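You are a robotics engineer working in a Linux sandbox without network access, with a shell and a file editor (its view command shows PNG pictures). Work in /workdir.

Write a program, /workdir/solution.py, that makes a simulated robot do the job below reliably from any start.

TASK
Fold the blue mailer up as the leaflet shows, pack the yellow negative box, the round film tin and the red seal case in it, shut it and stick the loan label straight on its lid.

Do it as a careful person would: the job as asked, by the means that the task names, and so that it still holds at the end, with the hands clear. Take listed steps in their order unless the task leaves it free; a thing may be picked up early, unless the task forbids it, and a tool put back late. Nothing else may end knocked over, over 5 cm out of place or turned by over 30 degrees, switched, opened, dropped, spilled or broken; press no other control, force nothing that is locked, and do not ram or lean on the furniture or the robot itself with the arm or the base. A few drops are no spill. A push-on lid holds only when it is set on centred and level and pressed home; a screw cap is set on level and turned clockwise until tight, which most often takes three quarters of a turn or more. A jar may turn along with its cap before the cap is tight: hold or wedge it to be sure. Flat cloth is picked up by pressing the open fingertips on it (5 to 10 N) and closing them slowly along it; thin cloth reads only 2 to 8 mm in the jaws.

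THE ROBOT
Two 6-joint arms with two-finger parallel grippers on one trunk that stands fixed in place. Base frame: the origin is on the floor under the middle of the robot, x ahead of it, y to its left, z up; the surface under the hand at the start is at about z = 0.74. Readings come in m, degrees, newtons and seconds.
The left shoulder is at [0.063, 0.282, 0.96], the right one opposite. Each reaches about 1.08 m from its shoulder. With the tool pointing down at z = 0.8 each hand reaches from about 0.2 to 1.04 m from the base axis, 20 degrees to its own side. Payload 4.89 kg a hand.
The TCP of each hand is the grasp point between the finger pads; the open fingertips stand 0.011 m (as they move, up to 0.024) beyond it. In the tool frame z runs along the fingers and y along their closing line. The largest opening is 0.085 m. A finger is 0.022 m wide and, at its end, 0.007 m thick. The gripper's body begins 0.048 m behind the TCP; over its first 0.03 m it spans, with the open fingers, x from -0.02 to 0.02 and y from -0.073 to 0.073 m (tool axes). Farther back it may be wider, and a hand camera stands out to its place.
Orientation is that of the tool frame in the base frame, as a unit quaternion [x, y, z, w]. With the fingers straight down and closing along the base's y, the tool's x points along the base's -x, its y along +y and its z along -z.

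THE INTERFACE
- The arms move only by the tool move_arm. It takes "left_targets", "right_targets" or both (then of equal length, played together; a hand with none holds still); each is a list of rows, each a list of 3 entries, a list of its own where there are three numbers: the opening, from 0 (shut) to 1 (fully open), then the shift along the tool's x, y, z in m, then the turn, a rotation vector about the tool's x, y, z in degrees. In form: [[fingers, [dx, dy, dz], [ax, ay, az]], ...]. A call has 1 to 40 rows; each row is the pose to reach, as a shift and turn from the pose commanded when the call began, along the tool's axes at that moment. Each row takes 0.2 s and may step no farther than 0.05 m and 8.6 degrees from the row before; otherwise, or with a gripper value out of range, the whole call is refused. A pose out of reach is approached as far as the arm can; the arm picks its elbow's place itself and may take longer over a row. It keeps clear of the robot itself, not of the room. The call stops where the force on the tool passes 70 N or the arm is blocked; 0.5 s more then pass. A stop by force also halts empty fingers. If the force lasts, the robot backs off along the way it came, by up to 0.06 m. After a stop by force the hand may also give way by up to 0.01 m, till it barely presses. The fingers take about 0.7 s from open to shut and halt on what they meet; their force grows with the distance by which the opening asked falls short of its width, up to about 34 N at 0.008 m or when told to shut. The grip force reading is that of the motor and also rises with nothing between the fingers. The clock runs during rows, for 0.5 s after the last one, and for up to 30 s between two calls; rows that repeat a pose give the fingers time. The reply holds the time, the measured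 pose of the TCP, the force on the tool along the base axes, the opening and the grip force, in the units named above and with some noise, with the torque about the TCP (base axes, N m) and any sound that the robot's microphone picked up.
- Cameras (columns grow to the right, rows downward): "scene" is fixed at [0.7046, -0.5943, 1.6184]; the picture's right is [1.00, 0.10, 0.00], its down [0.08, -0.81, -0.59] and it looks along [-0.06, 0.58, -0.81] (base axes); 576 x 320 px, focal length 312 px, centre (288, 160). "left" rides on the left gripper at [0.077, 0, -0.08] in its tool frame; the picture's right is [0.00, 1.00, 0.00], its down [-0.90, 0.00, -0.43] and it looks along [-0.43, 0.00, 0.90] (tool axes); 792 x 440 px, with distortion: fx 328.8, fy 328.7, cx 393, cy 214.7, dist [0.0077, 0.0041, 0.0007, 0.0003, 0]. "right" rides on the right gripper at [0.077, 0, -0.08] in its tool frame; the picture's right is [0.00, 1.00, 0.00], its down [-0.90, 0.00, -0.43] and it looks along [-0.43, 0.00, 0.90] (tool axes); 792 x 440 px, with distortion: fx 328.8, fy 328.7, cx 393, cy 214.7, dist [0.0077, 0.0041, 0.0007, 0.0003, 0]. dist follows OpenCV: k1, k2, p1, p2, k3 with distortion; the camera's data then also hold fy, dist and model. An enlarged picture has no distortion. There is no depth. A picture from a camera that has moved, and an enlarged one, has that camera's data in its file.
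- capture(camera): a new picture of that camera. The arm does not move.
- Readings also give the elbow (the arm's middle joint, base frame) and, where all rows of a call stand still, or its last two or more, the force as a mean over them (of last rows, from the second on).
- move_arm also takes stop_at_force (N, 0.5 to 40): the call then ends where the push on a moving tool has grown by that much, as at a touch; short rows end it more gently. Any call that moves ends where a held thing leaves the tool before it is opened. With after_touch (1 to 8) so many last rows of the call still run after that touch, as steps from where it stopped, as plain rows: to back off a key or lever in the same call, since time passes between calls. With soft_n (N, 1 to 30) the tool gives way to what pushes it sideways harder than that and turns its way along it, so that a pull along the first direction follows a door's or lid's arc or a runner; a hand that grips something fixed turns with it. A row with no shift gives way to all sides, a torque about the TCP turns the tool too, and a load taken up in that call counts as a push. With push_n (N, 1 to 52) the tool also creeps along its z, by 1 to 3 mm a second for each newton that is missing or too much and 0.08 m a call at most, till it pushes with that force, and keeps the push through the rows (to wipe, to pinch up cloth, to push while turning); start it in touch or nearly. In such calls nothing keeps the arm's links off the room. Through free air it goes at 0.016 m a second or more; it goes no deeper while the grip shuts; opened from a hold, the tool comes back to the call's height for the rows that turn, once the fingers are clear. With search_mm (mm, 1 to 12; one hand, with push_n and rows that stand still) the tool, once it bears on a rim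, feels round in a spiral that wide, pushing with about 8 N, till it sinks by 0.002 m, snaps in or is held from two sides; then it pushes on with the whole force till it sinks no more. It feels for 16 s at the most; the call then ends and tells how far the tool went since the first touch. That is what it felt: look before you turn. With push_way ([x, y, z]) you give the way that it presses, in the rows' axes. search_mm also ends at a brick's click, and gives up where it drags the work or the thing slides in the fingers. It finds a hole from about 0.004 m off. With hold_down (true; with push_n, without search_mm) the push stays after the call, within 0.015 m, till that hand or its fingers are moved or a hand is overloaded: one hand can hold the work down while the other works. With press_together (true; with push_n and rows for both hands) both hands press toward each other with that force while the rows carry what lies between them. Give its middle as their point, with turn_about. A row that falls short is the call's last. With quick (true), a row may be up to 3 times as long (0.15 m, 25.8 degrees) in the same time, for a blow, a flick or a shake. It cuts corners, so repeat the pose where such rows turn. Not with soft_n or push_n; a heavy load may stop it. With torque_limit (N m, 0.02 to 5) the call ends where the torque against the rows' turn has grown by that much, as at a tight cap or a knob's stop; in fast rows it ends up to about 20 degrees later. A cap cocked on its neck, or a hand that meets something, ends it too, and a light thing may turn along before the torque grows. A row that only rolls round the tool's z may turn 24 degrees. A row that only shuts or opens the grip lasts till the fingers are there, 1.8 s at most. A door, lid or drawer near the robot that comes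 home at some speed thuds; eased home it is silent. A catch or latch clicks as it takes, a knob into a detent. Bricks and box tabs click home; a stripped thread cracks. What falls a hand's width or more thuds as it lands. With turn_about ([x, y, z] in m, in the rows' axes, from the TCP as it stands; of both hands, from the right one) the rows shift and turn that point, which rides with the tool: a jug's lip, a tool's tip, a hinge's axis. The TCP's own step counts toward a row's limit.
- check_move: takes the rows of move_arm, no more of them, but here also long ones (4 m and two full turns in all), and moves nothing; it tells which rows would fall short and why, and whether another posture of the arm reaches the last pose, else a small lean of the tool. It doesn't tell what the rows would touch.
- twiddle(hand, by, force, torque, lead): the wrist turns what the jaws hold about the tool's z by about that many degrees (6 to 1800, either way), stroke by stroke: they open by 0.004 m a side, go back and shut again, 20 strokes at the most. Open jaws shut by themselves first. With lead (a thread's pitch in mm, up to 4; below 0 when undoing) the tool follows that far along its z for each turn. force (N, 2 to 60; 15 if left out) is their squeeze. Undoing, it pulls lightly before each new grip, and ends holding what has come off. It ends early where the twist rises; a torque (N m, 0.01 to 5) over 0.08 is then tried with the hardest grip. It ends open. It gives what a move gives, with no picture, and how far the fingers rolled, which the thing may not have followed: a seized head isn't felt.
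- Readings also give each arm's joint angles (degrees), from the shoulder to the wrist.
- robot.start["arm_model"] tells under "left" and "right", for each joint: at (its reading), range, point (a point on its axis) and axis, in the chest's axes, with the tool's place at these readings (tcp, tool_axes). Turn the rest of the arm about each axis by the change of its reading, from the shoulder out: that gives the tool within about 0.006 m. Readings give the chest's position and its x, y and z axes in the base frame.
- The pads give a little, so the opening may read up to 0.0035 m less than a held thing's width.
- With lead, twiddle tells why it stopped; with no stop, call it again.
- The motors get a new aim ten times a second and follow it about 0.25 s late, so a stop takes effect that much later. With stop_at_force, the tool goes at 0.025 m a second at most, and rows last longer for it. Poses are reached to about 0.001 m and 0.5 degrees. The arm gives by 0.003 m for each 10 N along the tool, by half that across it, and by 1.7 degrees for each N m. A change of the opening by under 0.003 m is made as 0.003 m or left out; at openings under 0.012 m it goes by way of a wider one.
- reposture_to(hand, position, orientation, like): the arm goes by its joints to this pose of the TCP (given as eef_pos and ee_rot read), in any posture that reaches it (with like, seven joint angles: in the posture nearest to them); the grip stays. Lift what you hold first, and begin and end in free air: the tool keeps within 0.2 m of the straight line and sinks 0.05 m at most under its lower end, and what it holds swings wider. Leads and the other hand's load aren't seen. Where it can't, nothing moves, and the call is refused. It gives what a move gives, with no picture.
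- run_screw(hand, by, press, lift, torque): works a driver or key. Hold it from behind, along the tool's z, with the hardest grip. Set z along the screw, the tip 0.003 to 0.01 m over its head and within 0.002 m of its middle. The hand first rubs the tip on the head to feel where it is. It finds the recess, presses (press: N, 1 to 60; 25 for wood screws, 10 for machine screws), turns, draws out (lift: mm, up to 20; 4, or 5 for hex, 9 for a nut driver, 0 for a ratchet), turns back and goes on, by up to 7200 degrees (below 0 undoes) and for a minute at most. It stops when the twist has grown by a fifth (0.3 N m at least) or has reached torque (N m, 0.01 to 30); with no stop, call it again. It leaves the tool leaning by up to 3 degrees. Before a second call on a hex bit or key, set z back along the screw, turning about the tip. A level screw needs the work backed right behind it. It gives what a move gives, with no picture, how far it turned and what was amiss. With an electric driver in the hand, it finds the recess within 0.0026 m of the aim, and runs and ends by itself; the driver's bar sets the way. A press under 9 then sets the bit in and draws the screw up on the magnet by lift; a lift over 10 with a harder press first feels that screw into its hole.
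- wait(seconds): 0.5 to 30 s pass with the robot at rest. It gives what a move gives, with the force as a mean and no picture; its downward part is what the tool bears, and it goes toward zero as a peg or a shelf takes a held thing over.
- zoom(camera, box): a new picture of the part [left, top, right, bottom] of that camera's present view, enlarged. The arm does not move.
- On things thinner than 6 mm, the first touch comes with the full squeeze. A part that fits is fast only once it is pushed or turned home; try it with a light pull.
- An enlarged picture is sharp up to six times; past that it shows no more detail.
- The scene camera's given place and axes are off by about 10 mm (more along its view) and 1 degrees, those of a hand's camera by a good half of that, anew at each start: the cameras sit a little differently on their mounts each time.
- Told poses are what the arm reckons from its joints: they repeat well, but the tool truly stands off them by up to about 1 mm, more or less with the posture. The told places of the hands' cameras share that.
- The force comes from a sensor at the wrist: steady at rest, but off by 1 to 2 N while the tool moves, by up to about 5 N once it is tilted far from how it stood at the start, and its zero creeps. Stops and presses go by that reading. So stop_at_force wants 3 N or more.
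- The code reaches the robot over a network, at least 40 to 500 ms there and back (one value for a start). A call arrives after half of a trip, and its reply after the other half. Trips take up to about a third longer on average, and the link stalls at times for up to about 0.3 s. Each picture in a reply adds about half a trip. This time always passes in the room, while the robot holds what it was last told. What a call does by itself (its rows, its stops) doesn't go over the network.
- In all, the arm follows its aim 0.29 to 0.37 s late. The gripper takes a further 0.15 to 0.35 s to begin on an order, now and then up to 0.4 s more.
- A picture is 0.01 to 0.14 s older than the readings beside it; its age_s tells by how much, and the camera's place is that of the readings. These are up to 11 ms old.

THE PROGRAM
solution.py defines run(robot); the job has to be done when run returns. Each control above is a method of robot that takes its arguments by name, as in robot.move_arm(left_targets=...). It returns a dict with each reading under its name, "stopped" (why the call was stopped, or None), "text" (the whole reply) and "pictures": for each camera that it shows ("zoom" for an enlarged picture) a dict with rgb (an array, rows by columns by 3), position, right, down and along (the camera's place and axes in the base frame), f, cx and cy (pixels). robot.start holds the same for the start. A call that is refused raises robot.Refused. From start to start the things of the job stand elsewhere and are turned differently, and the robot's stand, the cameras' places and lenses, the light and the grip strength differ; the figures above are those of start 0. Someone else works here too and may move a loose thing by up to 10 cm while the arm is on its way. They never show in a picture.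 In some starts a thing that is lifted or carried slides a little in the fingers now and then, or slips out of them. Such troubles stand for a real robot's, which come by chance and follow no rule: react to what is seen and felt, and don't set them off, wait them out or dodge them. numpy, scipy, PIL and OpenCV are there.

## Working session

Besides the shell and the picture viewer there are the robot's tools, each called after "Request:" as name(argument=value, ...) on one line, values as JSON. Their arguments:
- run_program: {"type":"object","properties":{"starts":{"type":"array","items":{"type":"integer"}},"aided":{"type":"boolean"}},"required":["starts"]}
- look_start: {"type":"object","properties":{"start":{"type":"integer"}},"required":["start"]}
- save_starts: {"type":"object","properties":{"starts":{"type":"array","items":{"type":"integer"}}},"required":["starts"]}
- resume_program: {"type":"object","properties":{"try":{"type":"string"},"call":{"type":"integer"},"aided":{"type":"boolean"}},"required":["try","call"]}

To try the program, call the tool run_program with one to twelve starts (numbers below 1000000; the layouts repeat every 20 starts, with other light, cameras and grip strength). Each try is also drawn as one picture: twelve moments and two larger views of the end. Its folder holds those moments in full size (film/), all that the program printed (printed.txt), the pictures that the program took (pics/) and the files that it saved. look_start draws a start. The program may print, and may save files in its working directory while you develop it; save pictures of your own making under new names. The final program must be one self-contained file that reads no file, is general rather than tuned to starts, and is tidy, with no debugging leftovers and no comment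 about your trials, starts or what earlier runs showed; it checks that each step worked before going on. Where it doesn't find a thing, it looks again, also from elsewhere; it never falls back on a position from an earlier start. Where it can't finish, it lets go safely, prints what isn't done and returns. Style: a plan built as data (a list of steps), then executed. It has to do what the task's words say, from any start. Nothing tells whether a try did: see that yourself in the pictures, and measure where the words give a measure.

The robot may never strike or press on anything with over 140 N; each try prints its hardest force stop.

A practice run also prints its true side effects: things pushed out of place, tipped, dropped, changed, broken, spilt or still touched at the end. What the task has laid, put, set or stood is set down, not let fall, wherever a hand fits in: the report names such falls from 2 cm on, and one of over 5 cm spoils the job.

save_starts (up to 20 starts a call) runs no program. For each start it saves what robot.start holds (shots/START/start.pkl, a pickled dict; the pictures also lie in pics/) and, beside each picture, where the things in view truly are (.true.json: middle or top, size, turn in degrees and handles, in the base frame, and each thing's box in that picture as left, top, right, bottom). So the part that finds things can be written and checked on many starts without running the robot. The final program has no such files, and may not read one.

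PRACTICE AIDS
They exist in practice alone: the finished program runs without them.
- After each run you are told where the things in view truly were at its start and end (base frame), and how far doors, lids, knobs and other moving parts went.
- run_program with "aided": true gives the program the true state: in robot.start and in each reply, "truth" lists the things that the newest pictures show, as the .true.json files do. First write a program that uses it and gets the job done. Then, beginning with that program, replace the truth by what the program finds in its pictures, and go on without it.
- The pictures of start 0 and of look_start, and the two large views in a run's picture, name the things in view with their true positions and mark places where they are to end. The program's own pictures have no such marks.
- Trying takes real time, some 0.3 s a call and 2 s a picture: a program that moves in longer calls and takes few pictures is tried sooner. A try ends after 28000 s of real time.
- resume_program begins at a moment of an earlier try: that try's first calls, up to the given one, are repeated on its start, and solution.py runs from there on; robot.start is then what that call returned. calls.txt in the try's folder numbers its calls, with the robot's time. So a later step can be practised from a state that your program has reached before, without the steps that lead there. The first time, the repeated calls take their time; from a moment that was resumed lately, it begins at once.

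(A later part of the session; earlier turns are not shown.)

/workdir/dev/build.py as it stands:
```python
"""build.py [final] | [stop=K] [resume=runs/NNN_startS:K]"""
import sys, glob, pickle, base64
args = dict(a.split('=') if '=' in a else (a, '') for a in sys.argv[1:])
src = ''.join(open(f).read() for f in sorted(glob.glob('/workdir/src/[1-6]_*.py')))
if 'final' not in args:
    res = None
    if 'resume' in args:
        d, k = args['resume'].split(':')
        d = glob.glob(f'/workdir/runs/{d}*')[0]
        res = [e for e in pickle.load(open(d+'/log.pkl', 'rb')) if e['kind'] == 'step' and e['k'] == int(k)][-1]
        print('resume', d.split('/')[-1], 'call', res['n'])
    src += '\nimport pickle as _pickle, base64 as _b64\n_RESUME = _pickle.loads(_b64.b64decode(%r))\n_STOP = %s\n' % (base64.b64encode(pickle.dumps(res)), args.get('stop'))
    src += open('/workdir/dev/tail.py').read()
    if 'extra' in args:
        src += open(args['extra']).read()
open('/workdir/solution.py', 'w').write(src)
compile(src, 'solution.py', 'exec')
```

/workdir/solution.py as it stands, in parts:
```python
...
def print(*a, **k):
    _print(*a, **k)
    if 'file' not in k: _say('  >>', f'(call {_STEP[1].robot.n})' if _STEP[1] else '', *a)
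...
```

View /tmp/ends_073.png

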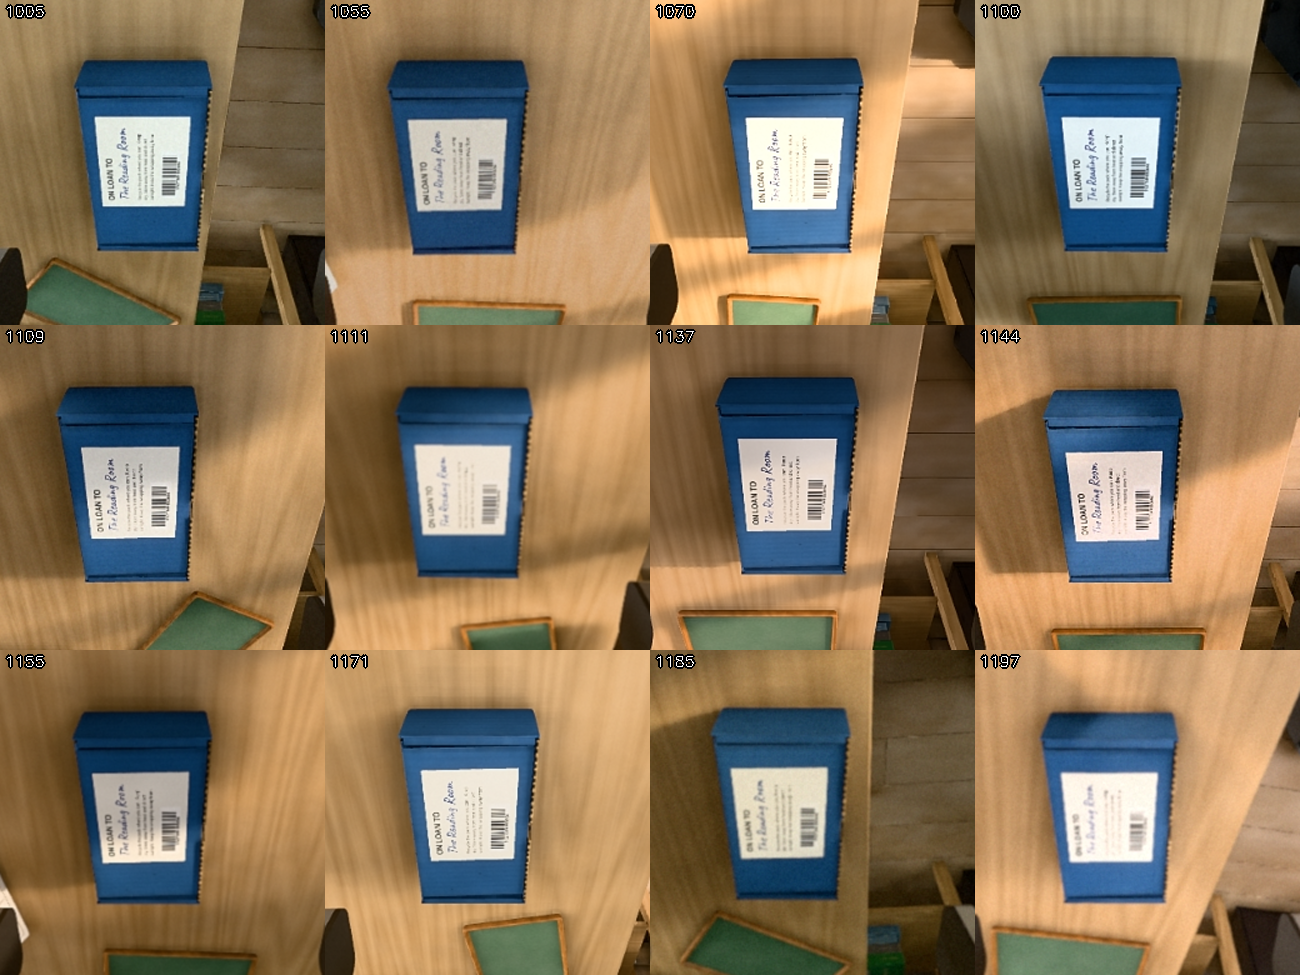

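View /tmp/packed_073_b.png

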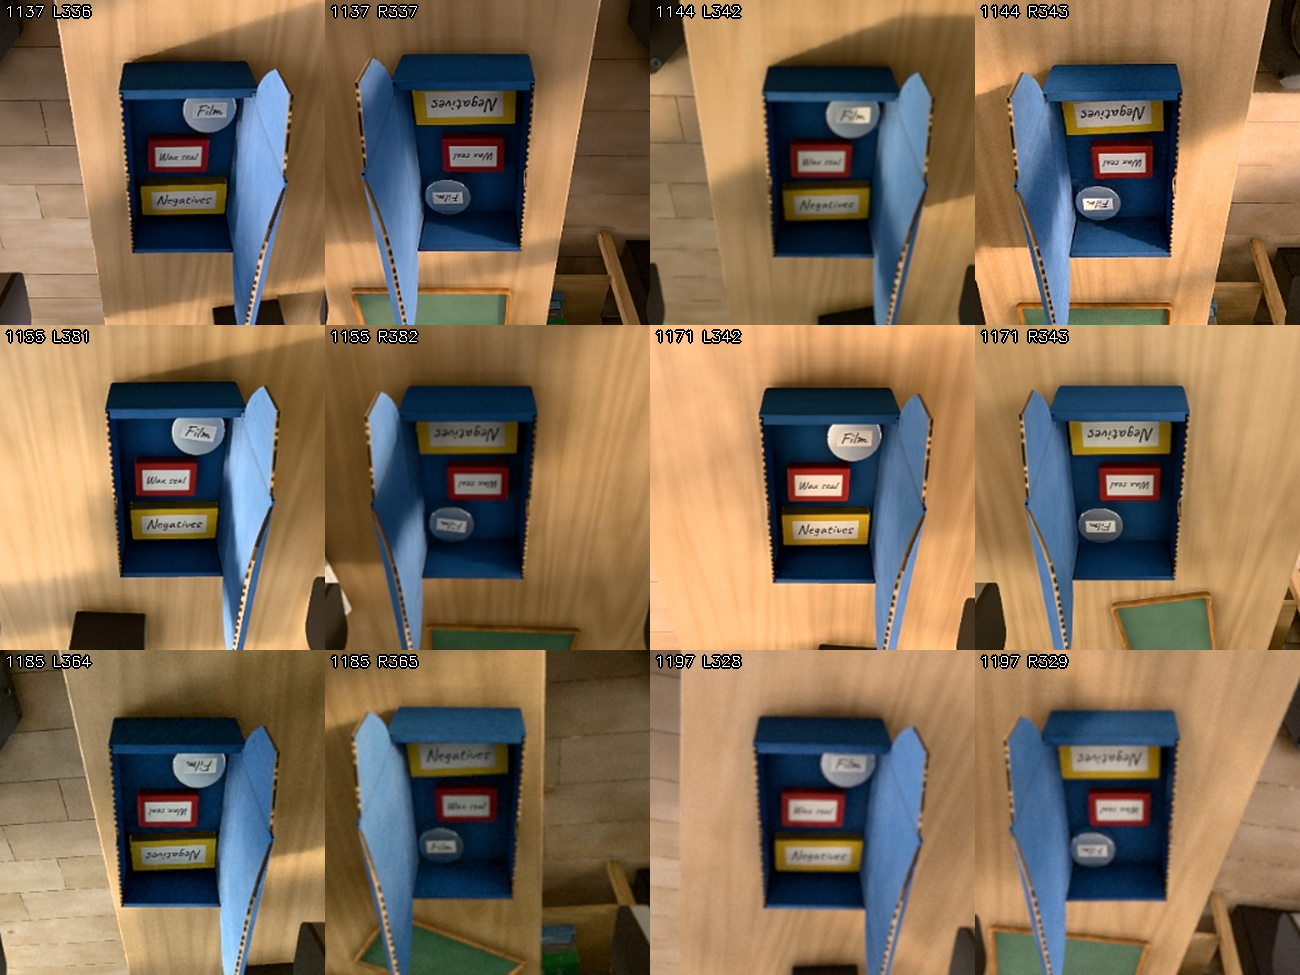

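```bash
cd /workdir; cp -r src src_073; python3 dev/build.py final; sed -n '/^def channels/,/^def locate_label/p' solution.py; grep -n -i "truth\|open(\|pickle\|debug\|trial\b" solution.py | head; wc -l solution.py; python3 -m pyflakes solution.py 2>&1 | head -3; python3 -c "print([s%20 for s in (240862,3763,71548,509393,18734,655958,29236,9987,430212,84741,760404,37519)])"
```

```text
def channels(view):
    return np.moveaxis(view.rgb, -1, 0)


def or_white(view, colour):
    """Above 0 where `colour` is, below 0 for white, and 0 for the rest, which may be a table that glares."""
    top = view.rgb.max(-1)
    white = np.minimum(np.minimum(view.rgb.min(-1) - .66 * top, .3 * (top - 30)), -colour)
    return colour.clip(0) - white.clip(0)


def yellow(view):
    r, g, b = channels(view)
    return or_white(view, np.minimum(r, g) - 1.25 * b - 8)


def red(view):
    r, g, b = channels(view)
    return or_white(view, np.minimum(r - 1.3 * np.maximum(g, b) - 5, .7 * r + 1.3 * b - 2 * g))


def green(view):
    r, g, b = channels(view)
    return g - 1.08 * np.maximum(r, b) - 1


def silver(view):
    return np.minimum(view.rgb.min(-1) - .76 * view.rgb.max(-1), .3 * (view.rgb.max(-1) - 70))


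def pale(view):
    """In the mailer the tin mirrors the blue, yet it stays far paler."""
    r, g, b = channels(view)
    return np.minimum(r - .45 * b, b - .6 * r)


def bright(view):
    white = view.rgb[..., 2]
    return white - .7 * np.maximum(cv2.dilate(cv2.blur(white, (3, 3)), np.ones((25, 25))), 70)


def paper(view):
    r, g, b = channels(view)
    return np.minimum(np.minimum(b - .76 * r, r - .76 * b), .5 * bright(view))


def circle(diameter):
    return [(diameter / 2 * cos(angle), diameter / 2 * sin(angle)) for angle in range(0, 360, 15)]


def plate(length, width, ring):
    """The pattern of a rectangle of one colour on a ground of another."""
    return [(rectangle(length + 2 * ring, width + 2 * ring), -1.), (rectangle(length, width), 1.)]


def labelled(length, width, sticker):
    """The pattern of a coloured thing with a white sticker."""
    return [(rectangle(length, width), 1.), (sticker, -1.)]


# A thing is found by the pattern of its colour, and then placed exactly by the outline of its bright part.
Look = namedtuple('Look', 'colour shapes least bright_part yaws')
HALF_TURN = range(-90, 90, 5)
YELLOW_BOX = Look(yellow, labelled(105, 48, rectangle(80, 30)), .6, rectangle(80, 29.5), HALF_TURN)
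RED_CASE = Look(red, labelled(70, 46, rectangle(54, 28)), .55, rectangle(54, 28.5), HALF_TURN)
TIN = Look(silver, [(circle(74), -1.), (circle(56), 1.)], .45, circle(56), [0])
PACKED_TIN = Look(pale, [(circle(72), -.4), (circle(56), 1.)], .5, None, [0])
ON_FELT = [(circle(56), -1.)] + [(np.add(rectangle(70, 46), (0, y)), -1.) for y in (-81, 81)]  # the three things
FELT = Look(green, plate(130, 228, 15) + ON_FELT, .45, None, HALF_TURN)
LABEL = Look(paper, plate(92, 114, 16), .45, rectangle(92, 114), HALF_TURN)
FEEDER_TOP = TABLE + 75
CASTS = {1.: 1., .86: .75, 1.16: .75, 1.35: .75}  # white balances for cool or warm light, with the trust put in each


def locate(views, look, around, radius):
    """A thing whose top is level with `around`, as a frame on the middle of that top; None if it isn't there."""
    def evidence(view):
        return np.tanh(look.colour(view) / (.02 * view.rgb.sum(-1) + 2))

    def attempt(cast):
        found, fit = match([view.tinted(cast) for view in views], evidence, look.shapes, around, radius, look.yaws, 2)
        return found, fit * CASTS[cast]
    place, score = max(map(attempt, CASTS), key=lambda result: result[1])
    if score < look.least:
        return None
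    if look.bright_part:
        prism = Prism(look.bright_part, .1)
        place, _ = fit_edges(views, [bright(view) for view in views],
                             lambda trial: [(prism, turn_z(trial[2]), vec(*trial[:2], around[2]))], place, vec(5, 5, 5))
    return Frame(*place, around[2])


def locate_label(views, around, radius):
489:        def misses(trial):
490:            _, R, t = zip(*model(trial))
496:        def cost(trial):
497:            miss = misses(trial) / (reach / 4)
498:            return np.r_[np.sign(miss) * np.sqrt(np.log1p(miss ** 2)) * reach / 4, (trial - first) / spreads]
634:        values, fit = fit_edges(views, colours, lambda trial: mailer.changed(dict(zip(keys, trial))).solids(names),
757:                             lambda trial: [(prism, turn_z(trial[2]), vec(*trial[:2], around[2]))], place, vec(5, 5, 5))
1725 solution.py
python3.13: No module named pyflakes
[2, 3, 8, 13, 14, 18, 16, 7, 12, 1, 4, 19]
```

Request:
run_program(starts=[240862,3763,71548,509393,18734,655958,29236,9987,430212,84741,760404,37519])

```text
start 240862: the program ran to its end; ended at 1001 s after 404 calls; force stops 0; side effects: none; picture: runs/074_start240862/film.png
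truly, at the start (base frame, m): blue mailer middle [0.551, -0.099, 0.741], turned -109.0 degrees; yellow negative box middle [0.67, 0.245, 0.753], turned -90.0 degrees; blue mailer inside top [0.555, -0.1, 0.743], turned -109.0 degrees; round film tin middle [0.589, 0.245, 0.753], turned -90.0 degrees; red seal case middle [0.508, 0.245, 0.753], turned -90.0 degrees; loan label middle [0.625, -0.392, 0.815], turned -126.0 degrees; pine loan tray middle [0.59, 0.245, 0.745], turned -90.0 degrees; blue mailer right back ear middle [0.595, -0.254, 0.741], turned to 0.0 degrees (shut 90.0, open 0.0); label feeder middle [0.655, -0.414, 0.777], turned -126.0 degrees; blue mailer right lid wing middle [0.687, -0.273, 0.741], turned to 0.0 degrees (shut 90.0, open 0.0); blue mailer right outer wall middle [0.506, -0.231, 0.741], turned to 0.0 degrees (shut 90.0, open 0.0); blue mailer right wall top middle [0.494, -0.264, 0.741], turned to 0.0 degrees (shut 90.0, open 0.0); blue mailer right inner wall middle [0.483, -0.297, 0.741], turned to 0.0 degrees (shut 90.0, open 0.0); small yellow t-shirt middle [0.849, 0.403, 0.783], its own corners (two of the hem, then the upper outer ends) [[0.786, 0.415, 0.747], [0.865, 0.427, 0.747], [0.872, 0.335, 0.766], [0.793, 0.46, 0.746]], the middle of its top edge [0.94, 0.348, 0.746], 15% lying open; blue mailer back wall middle [0.639, -0.129, 0.741], turned to 0.0 degrees (shut 90.0, open 0.0); small linen hamper middle [0.845, 0.402, 0.785], turned -90.0 degrees
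truly, at the end (base frame, m): loan label middle [0.597, -0.132, 0.804], turned -91.0 degrees; blue mailer right wall top middle [0.595, -0.221, 0.805], turned to 82.5 degrees (shut 90.0, open 0.0); blue mailer left wall top middle [0.595, -0.01, 0.805], turned to 79.8 degrees (shut 90.0, open 0.0); blue mailer right lid wing middle [0.595, -0.212, 0.779], turned to 90.8 degrees (shut 90.0, open 0.0); blue mailer left lid wing middle [0.596, -0.019, 0.779], turned to 90.5 degrees (shut 90.0, open 0.0); blue mailer right outer wall middle [0.594, -0.224, 0.773], turned to 89.6 degrees (shut 90.0, open 0.0); blue mailer left outer wall middle [0.595, -0.007, 0.773], turned to 89.6 degrees (shut 90.0, open 0.0); blue mailer right inner wall middle [0.595, -0.217, 0.774], turned to 96.8 degrees (shut 90.0, open 0.0); blue mailer left inner wall middle [0.595, -0.014, 0.775], turned to 99.5 degrees (shut 90.0, open 0.0); blue mailer lid middle [0.596, -0.116, 0.802], turned to 91.5 degrees (shut 90.0, open 0.0); label feeder middle [0.648, -0.414, 0.777], turned -120.0 degrees; blue mailer front wall middle [0.533, -0.115, 0.773], turned to 89.4 degrees (shut 90.0, open 0.0); blue mailer tuck flap middle [0.536, -0.115, 0.772], turned to 88.1 degrees (shut 90.0, open 0.0); blue mailer back wall middle [0.656, -0.116, 0.773], turned to 90.7 degrees (shut 90.0, open 0.0); pine loan tray middle [0.589, 0.245, 0.745], turned -90.0 degrees
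truly, parts that move: blue mailer right back ear turns from 90 (shut) to 0 (open) degrees: 0 at the start, -61.4 to 169.9 on the way, 89.6 at the end; blue mailer right lid wing turns from 90 (shut) to 0 (open) degrees: 0 at the start, 0 to 172 on the way, 90.8 at the end; blue mailer right outer wall turns from 90 (shut) to 0 (open) degrees: 0 at the start, 0 to 90.5 on the way, 89.6 at the end; blue mailer right wall top turns from 90 (shut) to 0 (open) degrees: 0 at the start, 0 to 83.8 on the way, 82.5 at the end; blue mailer right inner wall turns from 90 (shut) to 0 (open) degrees: 0 at the start, 0 to 141 on the way, 96.8 at the end; blue mailer back wall turns from 90 (shut) to 0 (open) degrees: 0 at the start, 0 to 155.8 on the way, 90.7 at the end; blue mailer lid turns from 90 (shut) to 0 (open) degrees: 0 at the start, -42.3 to 91.5 on the way, 91.5 at the end; blue mailer left inner wall turns from 90 (shut) to 0 (open) degrees: 0 at the start, 0 to 138.7 on the way, 99.5 at the end
All done.

start 3763: the program ran to its end; ended at 940 s after 383 calls; force stops 0; side effects: none; picture: runs/074_start3763/film.png
truly, at the start (base frame, m): blue mailer middle [0.468, 0.038, 0.741], turned -101.0 degrees; yellow negative box middle [0.62, 0.395, 0.753], turned -90.0 degrees; blue mailer inside top [0.472, 0.038, 0.743], turned -101.0 degrees; round film tin middle [0.539, 0.395, 0.753], turned -90.0 degrees; red seal case middle [0.458, 0.395, 0.753], turned -90.0 degrees; loan label middle [0.574, -0.287, 0.815], turned -91.0 degrees; pine loan tray middle [0.54, 0.395, 0.745], turned -90.0 degrees; blue mailer right back ear middle [0.534, -0.109, 0.741], turned to 0.0 degrees (shut 90.0, open 0.0); blue mailer right lid wing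 middle [0.628, -0.115, 0.741], turned to 0.0 degrees (shut 90.0, open 0.0); blue mailer back wall middle [0.56, 0.021, 0.741], turned to 0.0 degrees (shut 90.0, open 0.0); blue mailer lid middle [0.65, 0.004, 0.741], turned to 0.0 degrees (shut 90.0, open 0.0); blue mailer right outer wall middle [0.442, -0.099, 0.741], turned to 0.0 degrees (shut 90.0, open 0.0); blue mailer right wall top middle [0.436, -0.133, 0.741], turned to 0.0 degrees (shut 90.0, open 0.0); blue mailer right inner wall middle [0.429, -0.167, 0.741], turned to 0.0 degrees (shut 90.0, open 0.0); blue mailer left inner wall middle [0.508, 0.244, 0.741], turned to 0.0 degrees (shut 90.0, open 0.0); label feeder middle [0.611, -0.288, 0.777], turned -91.0 degrees
truly, at the end (base frame, m): loan label middle [0.587, 0.08, 0.804], turned -92.0 degrees; blue mailer left wall top middle [0.588, 0.205, 0.805], turned to 88.5 degrees (shut 90.0, open 0.0); blue mailer right wall top middle [0.584, -0.005, 0.805], turned to 79.4 degrees (shut 90.0, open 0.0); blue mailer left lid wing middle [0.589, 0.197, 0.779], turned to 89.6 degrees (shut 90.0, open 0.0); blue mailer right lid wing middle [0.585, 0.003, 0.779], turned to 90.0 degrees (shut 90.0, open 0.0); blue mailer left outer wall middle [0.588, 0.209, 0.773], turned to 89.6 degrees (shut 90.0, open 0.0); blue mailer left inner wall middle [0.588, 0.201, 0.774], turned to 90.9 degrees (shut 90.0, open 0.0); blue mailer right outer wall middle [0.584, -0.008, 0.773], turned to 89.7 degrees (shut 90.0, open 0.0); blue mailer right inner wall middle [0.585, -0.001, 0.775], turned to 99.9 degrees (shut 90.0, open 0.0); blue mailer lid middle [0.587, 0.1, 0.802], turned to 91.5 degrees (shut 90.0, open 0.0); blue mailer front wall middle [0.525, 0.101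, 0.773], turned to 89.4 degrees (shut 90.0, open 0.0); blue mailer tuck flap middle [0.528, 0.101, 0.772], turned to 88.1 degrees (shut 90.0, open 0.0); pine loan tray middle [0.539, 0.395, 0.745], turned -90.0 degrees; blue mailer back wall middle [0.647, 0.099, 0.773], turned to 90.7 degrees (shut 90.0, open 0.0); label feeder middle [0.611, -0.288, 0.777], turned -91.0 degrees
truly, parts that move: blue mailer right back ear turns from 90 (shut) to 0 (open) degrees: 0 at the start, -34.8 to 170.6 on the way, 89.6 at the end; blue mailer right lid wing turns from 90 (shut) to 0 (open) degrees: 0 at the start, 0 to 172 on the way, 90 at the end; blue mailer back wall turns from 90 (shut) to 0 (open) degrees: 0 at the start, 0 to 156.5 on the way, 90.7 at the end; blue mailer lid turns from 90 (shut) to 0 (open) degrees: 0 at the start, -43.1 to 91.5 on the way, 91.5 at the end; blue mailer right outer wall turns from 90 (shut) to 0 (open) degrees: 0 at the start, 0 to 90.5 on the way, 89.7 at the end; blue mailer right wall top turns from 90 (shut) to 0 (open) degrees: 0 at the start, 0 to 80.6 on the way, 79.4 at the end; blue mailer right inner wall turns from 90 (shut) to 0 (open) degrees: 0 at the start, 0 to 138.1 on the way, 99.9 at the end; blue mailer left inner wall turns from 90 (shut) to 0 (open) degrees: 0 at the start, 0 to 140.3 on the way, 90.9 at the end
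All done.

start 71548: the program ran to its end; ended at 1026 s after 392 calls; force stops 0; side effects: none; picture: runs/074_start71548/film.png
truly, at the start (base frame, m): blue mailer middle [0.539, -0.015, 0.741], turned -111.0 degrees; yellow negative box middle [0.67, 0.345, 0.753], turned -90.0 degrees; blue mailer inside top [0.542, -0.016, 0.743], turned -111.0 degrees; round film tin middle [0.589, 0.345, 0.753], turned -90.0 degrees; red seal case middle [0.508, 0.345, 0.753], turned -90.0 degrees; loan label middle [0.619, -0.337, 0.815], turned -83.0 degrees; pine loan tray middle [0.59, 0.345, 0.745], turned -90.0 degrees; blue mailer back wall middle [0.625, -0.049, 0.741], turned to 0.0 degrees (shut 90.0, open 0.0); blue mailer right back ear middle [0.576, -0.172, 0.741], turned to 0.0 degrees (shut 90.0, open 0.0); blue mailer right outer wall middle [0.488, -0.145, 0.741], turned to 0.0 degrees (shut 90.0, open 0.0); blue mailer right wall top middle [0.475, -0.178, 0.741], turned to 0.0 degrees (shut 90.0, open 0.0); blue mailer front wall middle [0.452, 0.019, 0.741], turned to 0.0 degrees (shut 90.0, open 0.0); blue mailer right front ear middle [0.405, -0.105, 0.741], turned to -0.0 degrees (shut 90.0, open 0.0); blue mailer left inner wall middle [0.614, 0.18, 0.741], turned to 0.0 degrees (shut 90.0, open 0.0); blue mailer right inner wall middle [0.463, -0.21, 0.741], turned to 0.0 degrees (shut 90.0, open 0.0); blue mailer lid middle [0.711, -0.082, 0.741], turned to 0.0 degrees (shut 90.0, open 0.0)
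truly, at the end (base frame, m): loan label middle [0.597, -0.036, 0.804], turned -91.0 degrees; blue mailer left wall top middle [0.595, 0.087, 0.805], turned to 81.9 degrees (shut 90.0, open 0.0); blue mailer right wall top middle [0.595, -0.124, 0.805], turned to 80.8 degrees (shut 90.0, open 0.0); blue mailer left lid wing middle [0.595, 0.078, 0.779], turned to 90.9 degrees (shut 90.0, open 0.0); blue mailer right lid wing middle [0.595, -0.115, 0.779], turned to 91.1 degrees (shut 90.0, open 0.0); blue mailer left outer wall middle [0.595, 0.09, 0.773], turned to 89.6 degrees (shut 90.0, open 0.0); blue mailer right outer wall middle [0.595, -0.127, 0.773], turned to 89.6 degrees (shut 90.0, open 0.0); blue mailer left inner wall middle [0.595, 0.083, 0.774], turned to 97.4 degrees (shut 90.0, open 0.0); blue mailer right inner wall middle [0.595, -0.12, 0.775], turned to 98.5 degrees (shut 90.0, open 0.0); blue mailer lid middle [0.595, -0.018, 0.802], turned to 91.5 degrees (shut 90.0, open 0.0); label feeder middle [0.656, -0.333, 0.777], turned -83.0 degrees; blue mailer front wall middle [0.533, -0.018, 0.773], turned to 89.4 degrees (shut 90.0, open 0.0); blue mailer tuck flap middle [0.536, -0.018, 0.772], turned to 88.1 degrees (shut 90.0, open 0.0); blue mailer back wall middle [0.656, -0.018, 0.773], turned to 90.7 degrees (shut 90.0, open 0.0); pine loan tray middle [0.589, 0.345, 0.745], turned -90.0 degrees
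truly, parts that move: blue mailer back wall turns from 90 (shut) to 0 (open) degrees: 0 at the start, 0 to 155.5 on the way, 90.7 at the end; blue mailer right back ear turns from 90 (shut) to 0 (open) degrees: 0 at the start, -60.5 to 171.1 on the way, 89.6 at the end; blue mailer right outer wall turns from 90 (shut) to 0 (open) degrees: 0 at the start, 0 to 90.5 on the way, 89.6 at the end; blue mailer right wall top turns from 90 (shut) to 0 (open) degrees: 0 at the start, -0.6 to 82.1 on the way, 80.8 at the end; blue mailer front wall turns from 90 (shut) to 0 (open) degrees: 0 at the start, 0 to 157.1 on the way, 89.4 at the end; blue mailer right front ear turns from 90 (shut) to 0 (open) degrees: -0 at the start, -63.6 to 172 on the way, 89.6 at the end; blue mailer left inner wall turns from 90 (shut) to 0 (open) degrees: 0 at the start, 0 to 139.5 on the way, 97.4 at the end; blue mailer right inner wall turns from 90 (shut) to 0 (open) degrees: 0 at the start, 0 to 140.7 on the way, 98.5 at the end
All done.

start 509393: the program ran to its end; ended at 1061 s after 395 calls; force stops 0; side effects: none; picture: runs/074_start509393/film.png
truly, at the start (base frame, m): blue mailer middle [0.656, -0.049, 0.741], turned -110.0 degrees; yellow negative box middle [0.77, 0.345, 0.753], turned -90.0 degrees; blue mailer inside top [0.66, -0.05, 0.743], turned -110.0 degrees; round film tin middle [0.689, 0.345, 0.753], turned -90.0 degrees; red seal case middle [0.608, 0.345, 0.753], turned -90.0 degrees; loan label middle [0.704, -0.366, 0.815], turned -89.0 degrees; label feeder middle [0.741, -0.365, 0.777], turned -89.0 degrees; blue mailer right back ear middle [0.698, -0.204, 0.741], turned to 0.0 degrees (shut 90.0, open 0.0); blue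 mailer right inner wall middle [0.586, -0.246, 0.742], turned to 0.0 degrees (shut 90.0, open 0.0); blue mailer right wall top middle [0.598, -0.214, 0.742], turned to 0.0 degrees (shut 90.0, open 0.0); blue mailer right outer wall middle [0.609, -0.181, 0.741], turned to 0.0 degrees (shut 90.0, open 0.0); blue mailer right lid wing middle [0.791, -0.224, 0.742], turned to 0.0 degrees (shut 90.0, open 0.0); pine loan tray middle [0.69, 0.345, 0.745], turned -90.0 degrees; blue mailer right front ear middle [0.525, -0.143, 0.741], turned to 0.0 degrees (shut 90.0, open 0.0); blue mailer left front ear middle [0.614, 0.107, 0.742], turned to 0.0 degrees (shut 90.0, open 0.0); blue mailer back wall middle [0.744, -0.08, 0.741], turned to 0.0 degrees (shut 90.0, open 0.0)
truly, at the end (base frame, m): loan label middle [0.624, -0.04, 0.804], turned -87.0 degrees; blue mailer left wall top middle [0.62, 0.082, 0.805], turned to 83.0 degrees (shut 90.0, open 0.0); blue mailer right wall top middle [0.631, -0.129, 0.805], turned to 80.0 degrees (shut 90.0, open 0.0); blue mailer left lid wing middle [0.621, 0.073, 0.779], turned to 90.8 degrees (shut 90.0, open 0.0); blue mailer right lid wing middle [0.631, -0.12, 0.779], turned to 90.9 degrees (shut 90.0, open 0.0); blue mailer left outer wall middle [0.62, 0.085, 0.773], turned to 89.6 degrees (shut 90.0, open 0.0); blue mailer right outer wall middle [0.631, -0.132, 0.773], turned to 89.6 degrees (shut 90.0, open 0.0); blue mailer right inner wall middle [0.631, -0.125, 0.775], turned to 99.2 degrees (shut 90.0, open 0.0); blue mailer left inner wall middle [0.62, 0.078, 0.774], turned to 96.3 degrees (shut 90.0, open 0.0); blue mailer lid middle [0.626, -0.023, 0.802], turned to 91.5 degrees (shut 90.0, open 0.0); blue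 mailer front wall middle [0.564, -0.027, 0.773], turned to 89.4 degrees (shut 90.0, open 0.0); blue mailer tuck flap middle [0.567, -0.027, 0.772], turned to 88.1 degrees (shut 90.0, open 0.0); blue mailer back wall middle [0.687, -0.02, 0.773], turned to 90.7 degrees (shut 90.0, open 0.0); label feeder middle [0.741, -0.365, 0.777], turned -89.0 degrees; pine loan tray middle [0.689, 0.345, 0.745], turned -90.0 degrees
truly, parts that move: blue mailer right back ear turns from 90 (shut) to 0 (open) degrees: 0 at the start, -60.7 to 168.3 on the way, 89.6 at the end; blue mailer right inner wall turns from 90 (shut) to 0 (open) degrees: 0 at the start, 0 to 141.1 on the way, 99.2 at the end; blue mailer right wall top turns from 90 (shut) to 0 (open) degrees: 0 at the start, -0.7 to 81.4 on the way, 80 at the end; blue mailer right outer wall turns from 90 (shut) to 0 (open) degrees: 0 at the start, 0 to 90.5 on the way, 89.6 at the end; blue mailer right lid wing turns from 90 (shut) to 0 (open) degrees: 0 at the start, 0 to 172 on the way, 90.9 at the end; blue mailer right front ear turns from 90 (shut) to 0 (open) degrees: 0 at the start, -63.6 to 172 on the way, 89.6 at the end; blue mailer left front ear turns from 90 (shut) to 0 (open) degrees: 0 at the start, -65.9 to 172 on the way, 89.6 at the end; blue mailer back wall turns from 90 (shut) to 0 (open) degrees: 0 at the start, 0 to 155.5 on the way, 90.7 at the end
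Hitch in "fold the back wall up": the edge has slipped off the finger
All done.

start 18734: the program ran to its end; ended at 1013 s after 396 calls; force stops 0; side effects: none; picture: runs/074_start18734/film.png
truly, at the start (base frame, m): blue mailer middle [0.561, -0.051, 0.741], turned -138.0 degrees; yellow negative box middle [0.62, 0.245, 0.753], turned -90.0 degrees; blue mailer inside top [0.564, -0.054, 0.743], turned -138.0 degrees; round film tin middle [0.539, 0.245, 0.753], turned -90.0 degrees; red seal case middle [0.458, 0.245, 0.753], turned -90.0 degrees; loan label middle [0.555, -0.467, 0.815], turned -84.0 degrees; small yellow t-shirt middle [0.799, 0.403, 0.783], its own corners (two of the hem, then the upper outer ends) [[0.736, 0.415, 0.747], [0.815, 0.427, 0.747], [0.822, 0.335, 0.766], [0.743, 0.46, 0.746]], the middle of its top edge [0.89, 0.349, 0.746], 15% lying open; small linen hamper middle [0.795, 0.402, 0.785], turned -90.0 degrees; blue mailer right lid wing middle [0.597, -0.269, 0.741], turned to 0.0 degrees (shut 90.0, open 0.0); pine loan tray middle [0.54, 0.245, 0.745], turned -90.0 degrees; blue mailer lid middle [0.685, -0.187, 0.741], turned to 0.0 degrees (shut 90.0, open 0.0); label feeder middle [0.592, -0.463, 0.777], turned -84.0 degrees; blue mailer right back ear middle [0.525, -0.208, 0.741], turned to 0.0 degrees (shut 90.0, open 0.0); blue mailer tuck flap middle [0.744, -0.252, 0.741], turned to -0.0 degrees (shut 90.0, open 0.0); blue mailer back wall middle [0.624, -0.12, 0.741], turned to -0.0 degrees (shut 90.0, open 0.0); blue mailer right outer wall middle [0.457, -0.145, 0.741], turned to 0.0 degrees (shut 90.0, open 0.0)
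truly, at the end (base frame, m): loan label middle [0.585, -0.093, 0.804], turned -91.0 degrees; blue mailer right wall top middle [0.581, -0.183, 0.805], turned to 81.7 degrees (shut 90.0, open 0.0); blue mailer left wall top middle [0.583, 0.028, 0.805], turned to 84.9 degrees (shut 90.0, open 0.0); blue mailer right lid wing middle [0.582, -0.174, 0.779], turned to 90.9 degrees (shut 90.0, open 0.0); blue mailer left lid wing middle [0.583, 0.019, 0.779], turned to 90.8 degrees (shut 90.0, open 0.0); blue mailer right outer wall middle [0.581, -0.186, 0.773], turned to 89.6 degrees (shut 90.0, open 0.0); blue mailer left outer wall middle [0.583, 0.031, 0.773], turned to 89.6 degrees (shut 90.0, open 0.0); blue mailer right inner wall middle [0.581, -0.179, 0.774], turned to 97.6 degrees (shut 90.0, open 0.0); blue mailer left inner wall middle [0.583, 0.024, 0.774], turned to 94.4 degrees (shut 90.0, open 0.0); blue mailer lid middle [0.583, -0.078, 0.802], turned to 91.5 degrees (shut 90.0, open 0.0); blue mailer front wall middle [0.52, -0.077, 0.773], turned to 89.4 degrees (shut 90.0, open 0.0); blue mailer tuck flap middle [0.523, -0.077, 0.772], turned to 88.1 degrees (shut 90.0, open 0.0); blue mailer back wall middle [0.643, -0.078, 0.773], turned to 90.7 degrees (shut 90.0, open 0.0); pine loan tray middle [0.54, 0.245, 0.745], turned -90.0 degrees; label feeder middle [0.592, -0.463, 0.777], turned -84.0 degrees
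truly, parts that move: blue mailer right lid wing turns from 90 (shut) to 0 (open) degrees: 0 at the start, 0 to 172 on the way, 90.9 at the end; blue mailer lid turns from 90 (shut) to 0 (open) degrees: 0 at the start, -42 to 91.5 on the way, 91.5 at the end; blue mailer right back ear turns from 90 (shut) to 0 (open) degrees: 0 at the start, -58.9 to 168.5 on the way, 89.6 at the end; blue mailer tuck flap turns from 90 (shut) to 0 (open) degrees: -0 at the start, -0 to 110 on the way, 88.1 at the end; blue mailer back wall turns from 90 (shut) to 0 (open) degrees: -0 at the start, -0 to 155 on the way, 90.7 at the end; blue mailer right outer wall turns from 90 (shut) to 0 (open) degrees: 0 at the start, 0 to 90.5 on the way, 89.6 at the end; blue mailer left front ear turns from 90 (shut) to 0 (open) degrees: -0 at the start, -65.6 to 172 on the way, 89.5 at the end; blue mailer left inner wall turns from 90 (shut) to 0 (open) degrees: 0 at the start, 0 to 139.9 on the way, 94.4 at the end
Hitch in "pack the red seal case": the red seal case is not gripped right
All done.

start 655958: the program ran to its end; ended at 1013 s after 398 calls; force stops 0; side effects: none; picture: runs/074_start655958/film.png
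truly, at the start (base frame, m): blue mailer middle [0.524, 0.107, 0.741], turned -77.0 degrees; yellow negative box middle [0.477, 0.47, 0.753], turned 77.0 degrees; blue mailer inside top [0.528, 0.108, 0.743], turned -77.0 degrees; round film tin middle [0.556, 0.451, 0.753], turned 77.0 degrees; red seal case middle [0.635, 0.432, 0.753], turned 77.0 degrees; loan label middle [0.574, -0.29, 0.815], turned -65.0 degrees; pine loan tray middle [0.555, 0.451, 0.745], turned 77.0 degrees; blue mailer right outer wall middle [0.555, -0.029, 0.741], turned to 0.0 degrees (shut 90.0, open 0.0); blue mailer right wall top middle [0.563, -0.063, 0.741], turned to 0.0 degrees (shut 90.0, open 0.0); blue mailer right back ear middle [0.643, -0.001, 0.741], turned to 0.0 degrees (shut 90.0, open 0.0); blue mailer right inner wall middle [0.57, -0.096, 0.741], turned to 0.0 degrees (shut 90.0, open 0.0); blue mailer right front ear middle [0.464, -0.042, 0.741], turned to -0.0 degrees (shut 90.0, open 0.0); blue mailer left inner wall middle [0.477, 0.311, 0.741], turned to 0.0 degrees (shut 90.0, open 0.0); blue mailer back wall middle [0.614, 0.128, 0.741], turned to 0.0 degrees (shut 90.0, open 0.0); blue mailer left wall top middle [0.485, 0.278, 0.741], turned to 0.0 degrees (shut 90.0, open 0.0); blue mailer front wall middle [0.433, 0.087, 0.741], turned to 0.0 degrees (shut 90.0, open 0.0)
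truly, at the end (base frame, m): loan label middle [0.583, 0.096, 0.804], turned -90.0 degrees; blue mailer right wall top middle [0.582, 0.008, 0.805], turned to 79.2 degrees (shut 90.0, open 0.0); blue mailer left wall top middle [0.58, 0.218, 0.805], turned to 80.8 degrees (shut 90.0, open 0.0); blue mailer left lid wing middle [0.581, 0.21, 0.779], turned to 90.3 degrees (shut 90.0, open 0.0); blue mailer right lid wing middle [0.582, 0.016, 0.779], turned to 90.7 degrees (shut 90.0, open 0.0); blue mailer right outer wall middle [0.582, 0.005, 0.773], turned to 89.7 degrees (shut 90.0, open 0.0); blue mailer left outer wall middle [0.58, 0.222, 0.773], turned to 89.6 degrees (shut 90.0, open 0.0); blue mailer right inner wall middle [0.582, 0.012, 0.775], turned to 100.1 degrees (shut 90.0, open 0.0); blue mailer left inner wall middle [0.58, 0.215, 0.775], turned to 98.5 degrees (shut 90.0, open 0.0); blue mailer lid middle [0.582, 0.113, 0.802], turned to 91.5 degrees (shut 90.0, open 0.0); blue mailer front wall middle [0.519, 0.113, 0.773], turned to 89.4 degrees (shut 90.0, open 0.0); blue mailer tuck flap middle [0.522, 0.113, 0.772], turned to 88.1 degrees (shut 90.0, open 0.0); blue mailer back wall middle [0.642, 0.114, 0.773], turned to 90.7 degrees (shut 90.0, open 0.0); label feeder middle [0.608, -0.275, 0.777], turned -65.0 degrees; pine loan tray middle [0.555, 0.451, 0.745], turned 77.0 degrees
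truly, parts that move: blue mailer right outer wall turns from 90 (shut) to 0 (open) degrees: 0 at the start, 0 to 90.5 on the way, 89.7 at the end; blue mailer right wall top turns from 90 (shut) to 0 (open) degrees: 0 at the start, -0.6 to 80.4 on the way, 79.2 at the end; blue mailer right back ear turns from 90 (shut) to 0 (open) degrees: 0 at the start, -36 to 172 on the way, 89.6 at the end; blue mailer right inner wall turns from 90 (shut) to 0 (open) degrees: 0 at the start, 0 to 141.1 on the way, 100.1 at the end; blue mailer right front ear turns from 90 (shut) to 0 (open) degrees: -0 at the start, -63.7 to 172 on the way, 89.6 at the end; blue mailer left inner wall turns from 90 (shut) to 0 (open) degrees: 0 at the start, 0 to 139.5 on the way, 98.5 at the end; blue mailer back wall turns from 90 (shut) to 0 (open) degrees: 0 at the start, 0 to 156.7 on the way, 90.7 at the end; blue mailer left wall top turns from 90 (shut) to 0 (open) degrees: 0 at the start, -0.6 to 82.1 on the way, 80.8 at the end
Hitch in "fold the back wall up": the edge has slipped off the finger
All done.

start 29236: the program ran to its end; ended at 1004 s after 396 calls; force stops 0; side effects: none; picture: runs/074_start29236/film.png
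truly, at the start (base frame, m): blue mailer middle [0.681, -0.129, 0.741], turned -74.0 degrees; yellow negative box middle [0.82, 0.245, 0.753], turned -90.0 degrees; blue mailer inside top [0.685, -0.128, 0.743], turned -74.0 degrees; round film tin middle [0.739, 0.245, 0.753], turned -90.0 degrees; red seal case middle [0.658, 0.245, 0.753], turned -90.0 degrees; loan label middle [0.72, -0.472, 0.815], turned -103.0 degrees; blue mailer right front ear middle [0.629, -0.281, 0.741], turned to -0.0 degrees (shut 90.0, open 0.0); pine loan tray middle [0.74, 0.245, 0.745], turned -90.0 degrees; blue mailer right wall top middle [0.729, -0.297, 0.741], turned to 0.0 degrees (shut 90.0, open 0.0); blue mailer right outer wall middle [0.719, -0.264, 0.741], turned to 0.0 degrees (shut 90.0, open 0.0); blue mailer right inner wall middle [0.738, -0.33, 0.741], turned to 0.0 degrees (shut 90.0, open 0.0); blue mailer front wall middle [0.592, -0.154, 0.741], turned to 0.0 degrees (shut 90.0, open 0.0); label feeder middle [0.756, -0.481, 0.777], turned -103.0 degrees; blue mailer left inner wall middle [0.624, 0.072, 0.741], turned to 0.0 degrees (shut 90.0, open 0.0); blue mailer right back ear middle [0.806, -0.231, 0.741], turned to 0.0 degrees (shut 90.0, open 0.0); blue mailer left wall top middle [0.633, 0.039, 0.741], turned to 0.0 degrees (shut 90.0, open 0.0)
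truly, at the end (base frame, m): loan label middle [0.655, -0.116, 0.804], turned -91.0 degrees; blue mailer right wall top middle [0.654, -0.205, 0.805], turned to 79.5 degrees (shut 90.0, open 0.0); blue mailer left wall top middle [0.652, 0.006, 0.805], turned to 82.1 degrees (shut 90.0, open 0.0); blue mailer right lid wing middle [0.654, -0.196, 0.779], turned to 90.8 degrees (shut 90.0, open 0.0); blue mailer left lid wing middle [0.652, -0.003, 0.779], turned to 90.5 degrees (shut 90.0, open 0.0); blue mailer right outer wall middle [0.654, -0.208, 0.773], turned to 89.7 degrees (shut 90.0, open 0.0); blue mailer right inner wall middle [0.654, -0.201, 0.775], turned to 99.7 degrees (shut 90.0, open 0.0); blue mailer left outer wall middle [0.652, 0.009, 0.773], turned to 89.6 degrees (shut 90.0, open 0.0); blue mailer left inner wall middle [0.652, 0.002, 0.774], turned to 97.2 degrees (shut 90.0, open 0.0); blue mailer lid middle [0.653, -0.099, 0.802], turned to 91.5 degrees (shut 90.0, open 0.0); blue mailer front wall middle [0.591, -0.1, 0.773], turned to 89.4 degrees (shut 90.0, open 0.0); blue mailer tuck flap middle [0.594, -0.1, 0.772], turned to 88.1 degrees (shut 90.0, open 0.0); blue mailer back wall middle [0.714, -0.099, 0.773], turned to 90.7 degrees (shut 90.0, open 0.0); label feeder middle [0.756, -0.481, 0.777], turned -103.0 degrees; pine loan tray middle [0.739, 0.245, 0.745], turned -90.0 degrees
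truly, parts that move: blue mailer right front ear turns from 90 (shut) to 0 (open) degrees: -0 at the start, -63.5 to 172 on the way, 89.6 at the end; blue mailer right wall top turns from 90 (shut) to 0 (open) degrees: 0 at the start, -0.6 to 80.8 on the way, 79.5 at the end; blue mailer right outer wall turns from 90 (shut) to 0 (open) degrees: 0 at the start, 0 to 90.5 on the way, 89.7 at the end; blue mailer right inner wall turns from 90 (shut) to 0 (open) degrees: 0 at the start, 0 to 140.6 on the way, 99.7 at the end; blue mailer front wall turns from 90 (shut) to 0 (open) degrees: 0 at the start, 0 to 157.6 on the way, 89.4 at the end; blue mailer left inner wall turns from 90 (shut) to 0 (open) degrees: 0 at the start, 0 to 139.1 on the way, 97.2 at the end; blue mailer right back ear turns from 90 (shut) to 0 (open) degrees: 0 at the start, -60 to 169.1 on the way, 89.6 at the end; blue mailer left wall top turns from 90 (shut) to 0 (open) degrees: 0 at the start, -0.8 to 83.4 on the way, 82.1 at the end
All done.

start 9987: the program ran to its end; ended at 964 s after 379 calls; force stops 0; side effects: none; picture: runs/074_start9987/film.png
truly, at the start (base frame, m): blue mailer middle [0.617, -0.091, 0.741], turned -64.0 degrees; yellow negative box middle [0.72, 0.295, 0.753], turned -90.0 degrees; blue mailer inside top [0.62, -0.09, 0.743], turned -64.0 degrees; round film tin middle [0.639, 0.295, 0.753], turned -90.0 degrees; red seal case middle [0.558, 0.295, 0.753], turned -90.0 degrees; loan label middle [0.655, -0.434, 0.815], turned -78.0 degrees; blue mailer right front ear middle [0.591, -0.251, 0.741], turned to -0.0 degrees (shut 90.0, open 0.0); blue mailer front wall middle [0.533, -0.132, 0.741], turned to 0.0 degrees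 (shut 90.0, open 0.0); blue mailer right outer wall middle [0.677, -0.218, 0.741], turned to 0.0 degrees (shut 90.0, open 0.0); blue mailer right wall top middle [0.693, -0.249, 0.741], turned to 0.0 degrees (shut 90.0, open 0.0); blue mailer right inner wall middle [0.707, -0.28, 0.741], turned to 0.0 degrees (shut 90.0, open 0.0); label feeder middle [0.691, -0.426, 0.777], turned -78.0 degrees; pine loan tray middle [0.64, 0.295, 0.745], turned -90.0 degrees; blue mailer right back ear middle [0.757, -0.171, 0.741], turned to 0.0 degrees (shut 90.0, open 0.0); blue mailer back wall middle [0.701, -0.051, 0.741], turned to 0.0 degrees (shut 90.0, open 0.0); blue mailer left inner wall middle [0.526, 0.097, 0.741], turned to 0.0 degrees (shut 90.0, open 0.0)
truly, at the end (base frame, m): loan label middle [0.583, -0.074, 0.804], turned -91.0 degrees; blue mailer left wall top middle [0.581, 0.049, 0.805], turned to 79.6 degrees (shut 90.0, open 0.0); blue mailer right wall top middle [0.581, -0.161, 0.805], turned to 81.1 degrees (shut 90.0, open 0.0); blue mailer left lid wing middle [0.582, 0.041, 0.779], turned to 90.4 degrees (shut 90.0, open 0.0); blue mailer right lid wing middle [0.581, -0.153, 0.779], turned to 90.4 degrees (shut 90.0, open 0.0); blue mailer left outer wall middle [0.581, 0.053, 0.773], turned to 89.7 degrees (shut 90.0, open 0.0); blue mailer left inner wall middle [0.581, 0.046, 0.775], turned to 99.6 degrees (shut 90.0, open 0.0); blue mailer right outer wall middle [0.581, -0.164, 0.773], turned to 89.6 degrees (shut 90.0, open 0.0); blue mailer right inner wall middle [0.581, -0.157, 0.775], turned to 98.2 degrees (shut 90.0, open 0.0); blue mailer lid middle [0.582, -0.056, 0.802], turned to 91.5 degrees (shut 90.0, open 0.0); blue mailer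 front wall middle [0.519, -0.056, 0.773], turned to 89.4 degrees (shut 90.0, open 0.0); blue mailer tuck flap middle [0.522, -0.056, 0.772], turned to 88.1 degrees (shut 90.0, open 0.0); blue mailer back wall middle [0.642, -0.056, 0.773], turned to 90.7 degrees (shut 90.0, open 0.0); label feeder middle [0.691, -0.426, 0.777], turned -78.0 degrees; pine loan tray middle [0.639, 0.295, 0.745], turned -90.0 degrees
truly, parts that move: blue mailer right front ear turns from 90 (shut) to 0 (open) degrees: -0 at the start, -64.2 to 172 on the way, 89.5 at the end; blue mailer front wall turns from 90 (shut) to 0 (open) degrees: 0 at the start, 0 to 157.6 on the way, 89.4 at the end; blue mailer right outer wall turns from 90 (shut) to 0 (open) degrees: 0 at the start, 0 to 90.5 on the way, 89.6 at the end; blue mailer right wall top turns from 90 (shut) to 0 (open) degrees: 0 at the start, -0.4 to 82.4 on the way, 81.1 at the end; blue mailer right inner wall turns from 90 (shut) to 0 (open) degrees: 0 at the start, 0 to 140.7 on the way, 98.2 at the end; blue mailer right back ear turns from 90 (shut) to 0 (open) degrees: 0 at the start, -61.1 to 168.3 on the way, 89.6 at the end; blue mailer back wall turns from 90 (shut) to 0 (open) degrees: 0 at the start, 0 to 155.7 on the way, 90.7 at the end; blue mailer left inner wall turns from 90 (shut) to 0 (open) degrees: 0 at the start, 0 to 138.4 on the way, 99.6 at the end
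All done.

start 430212: the program ran to its end; ended at 962 s after 389 calls; force stops 0; side effects: none; picture: runs/074_start430212/film.png
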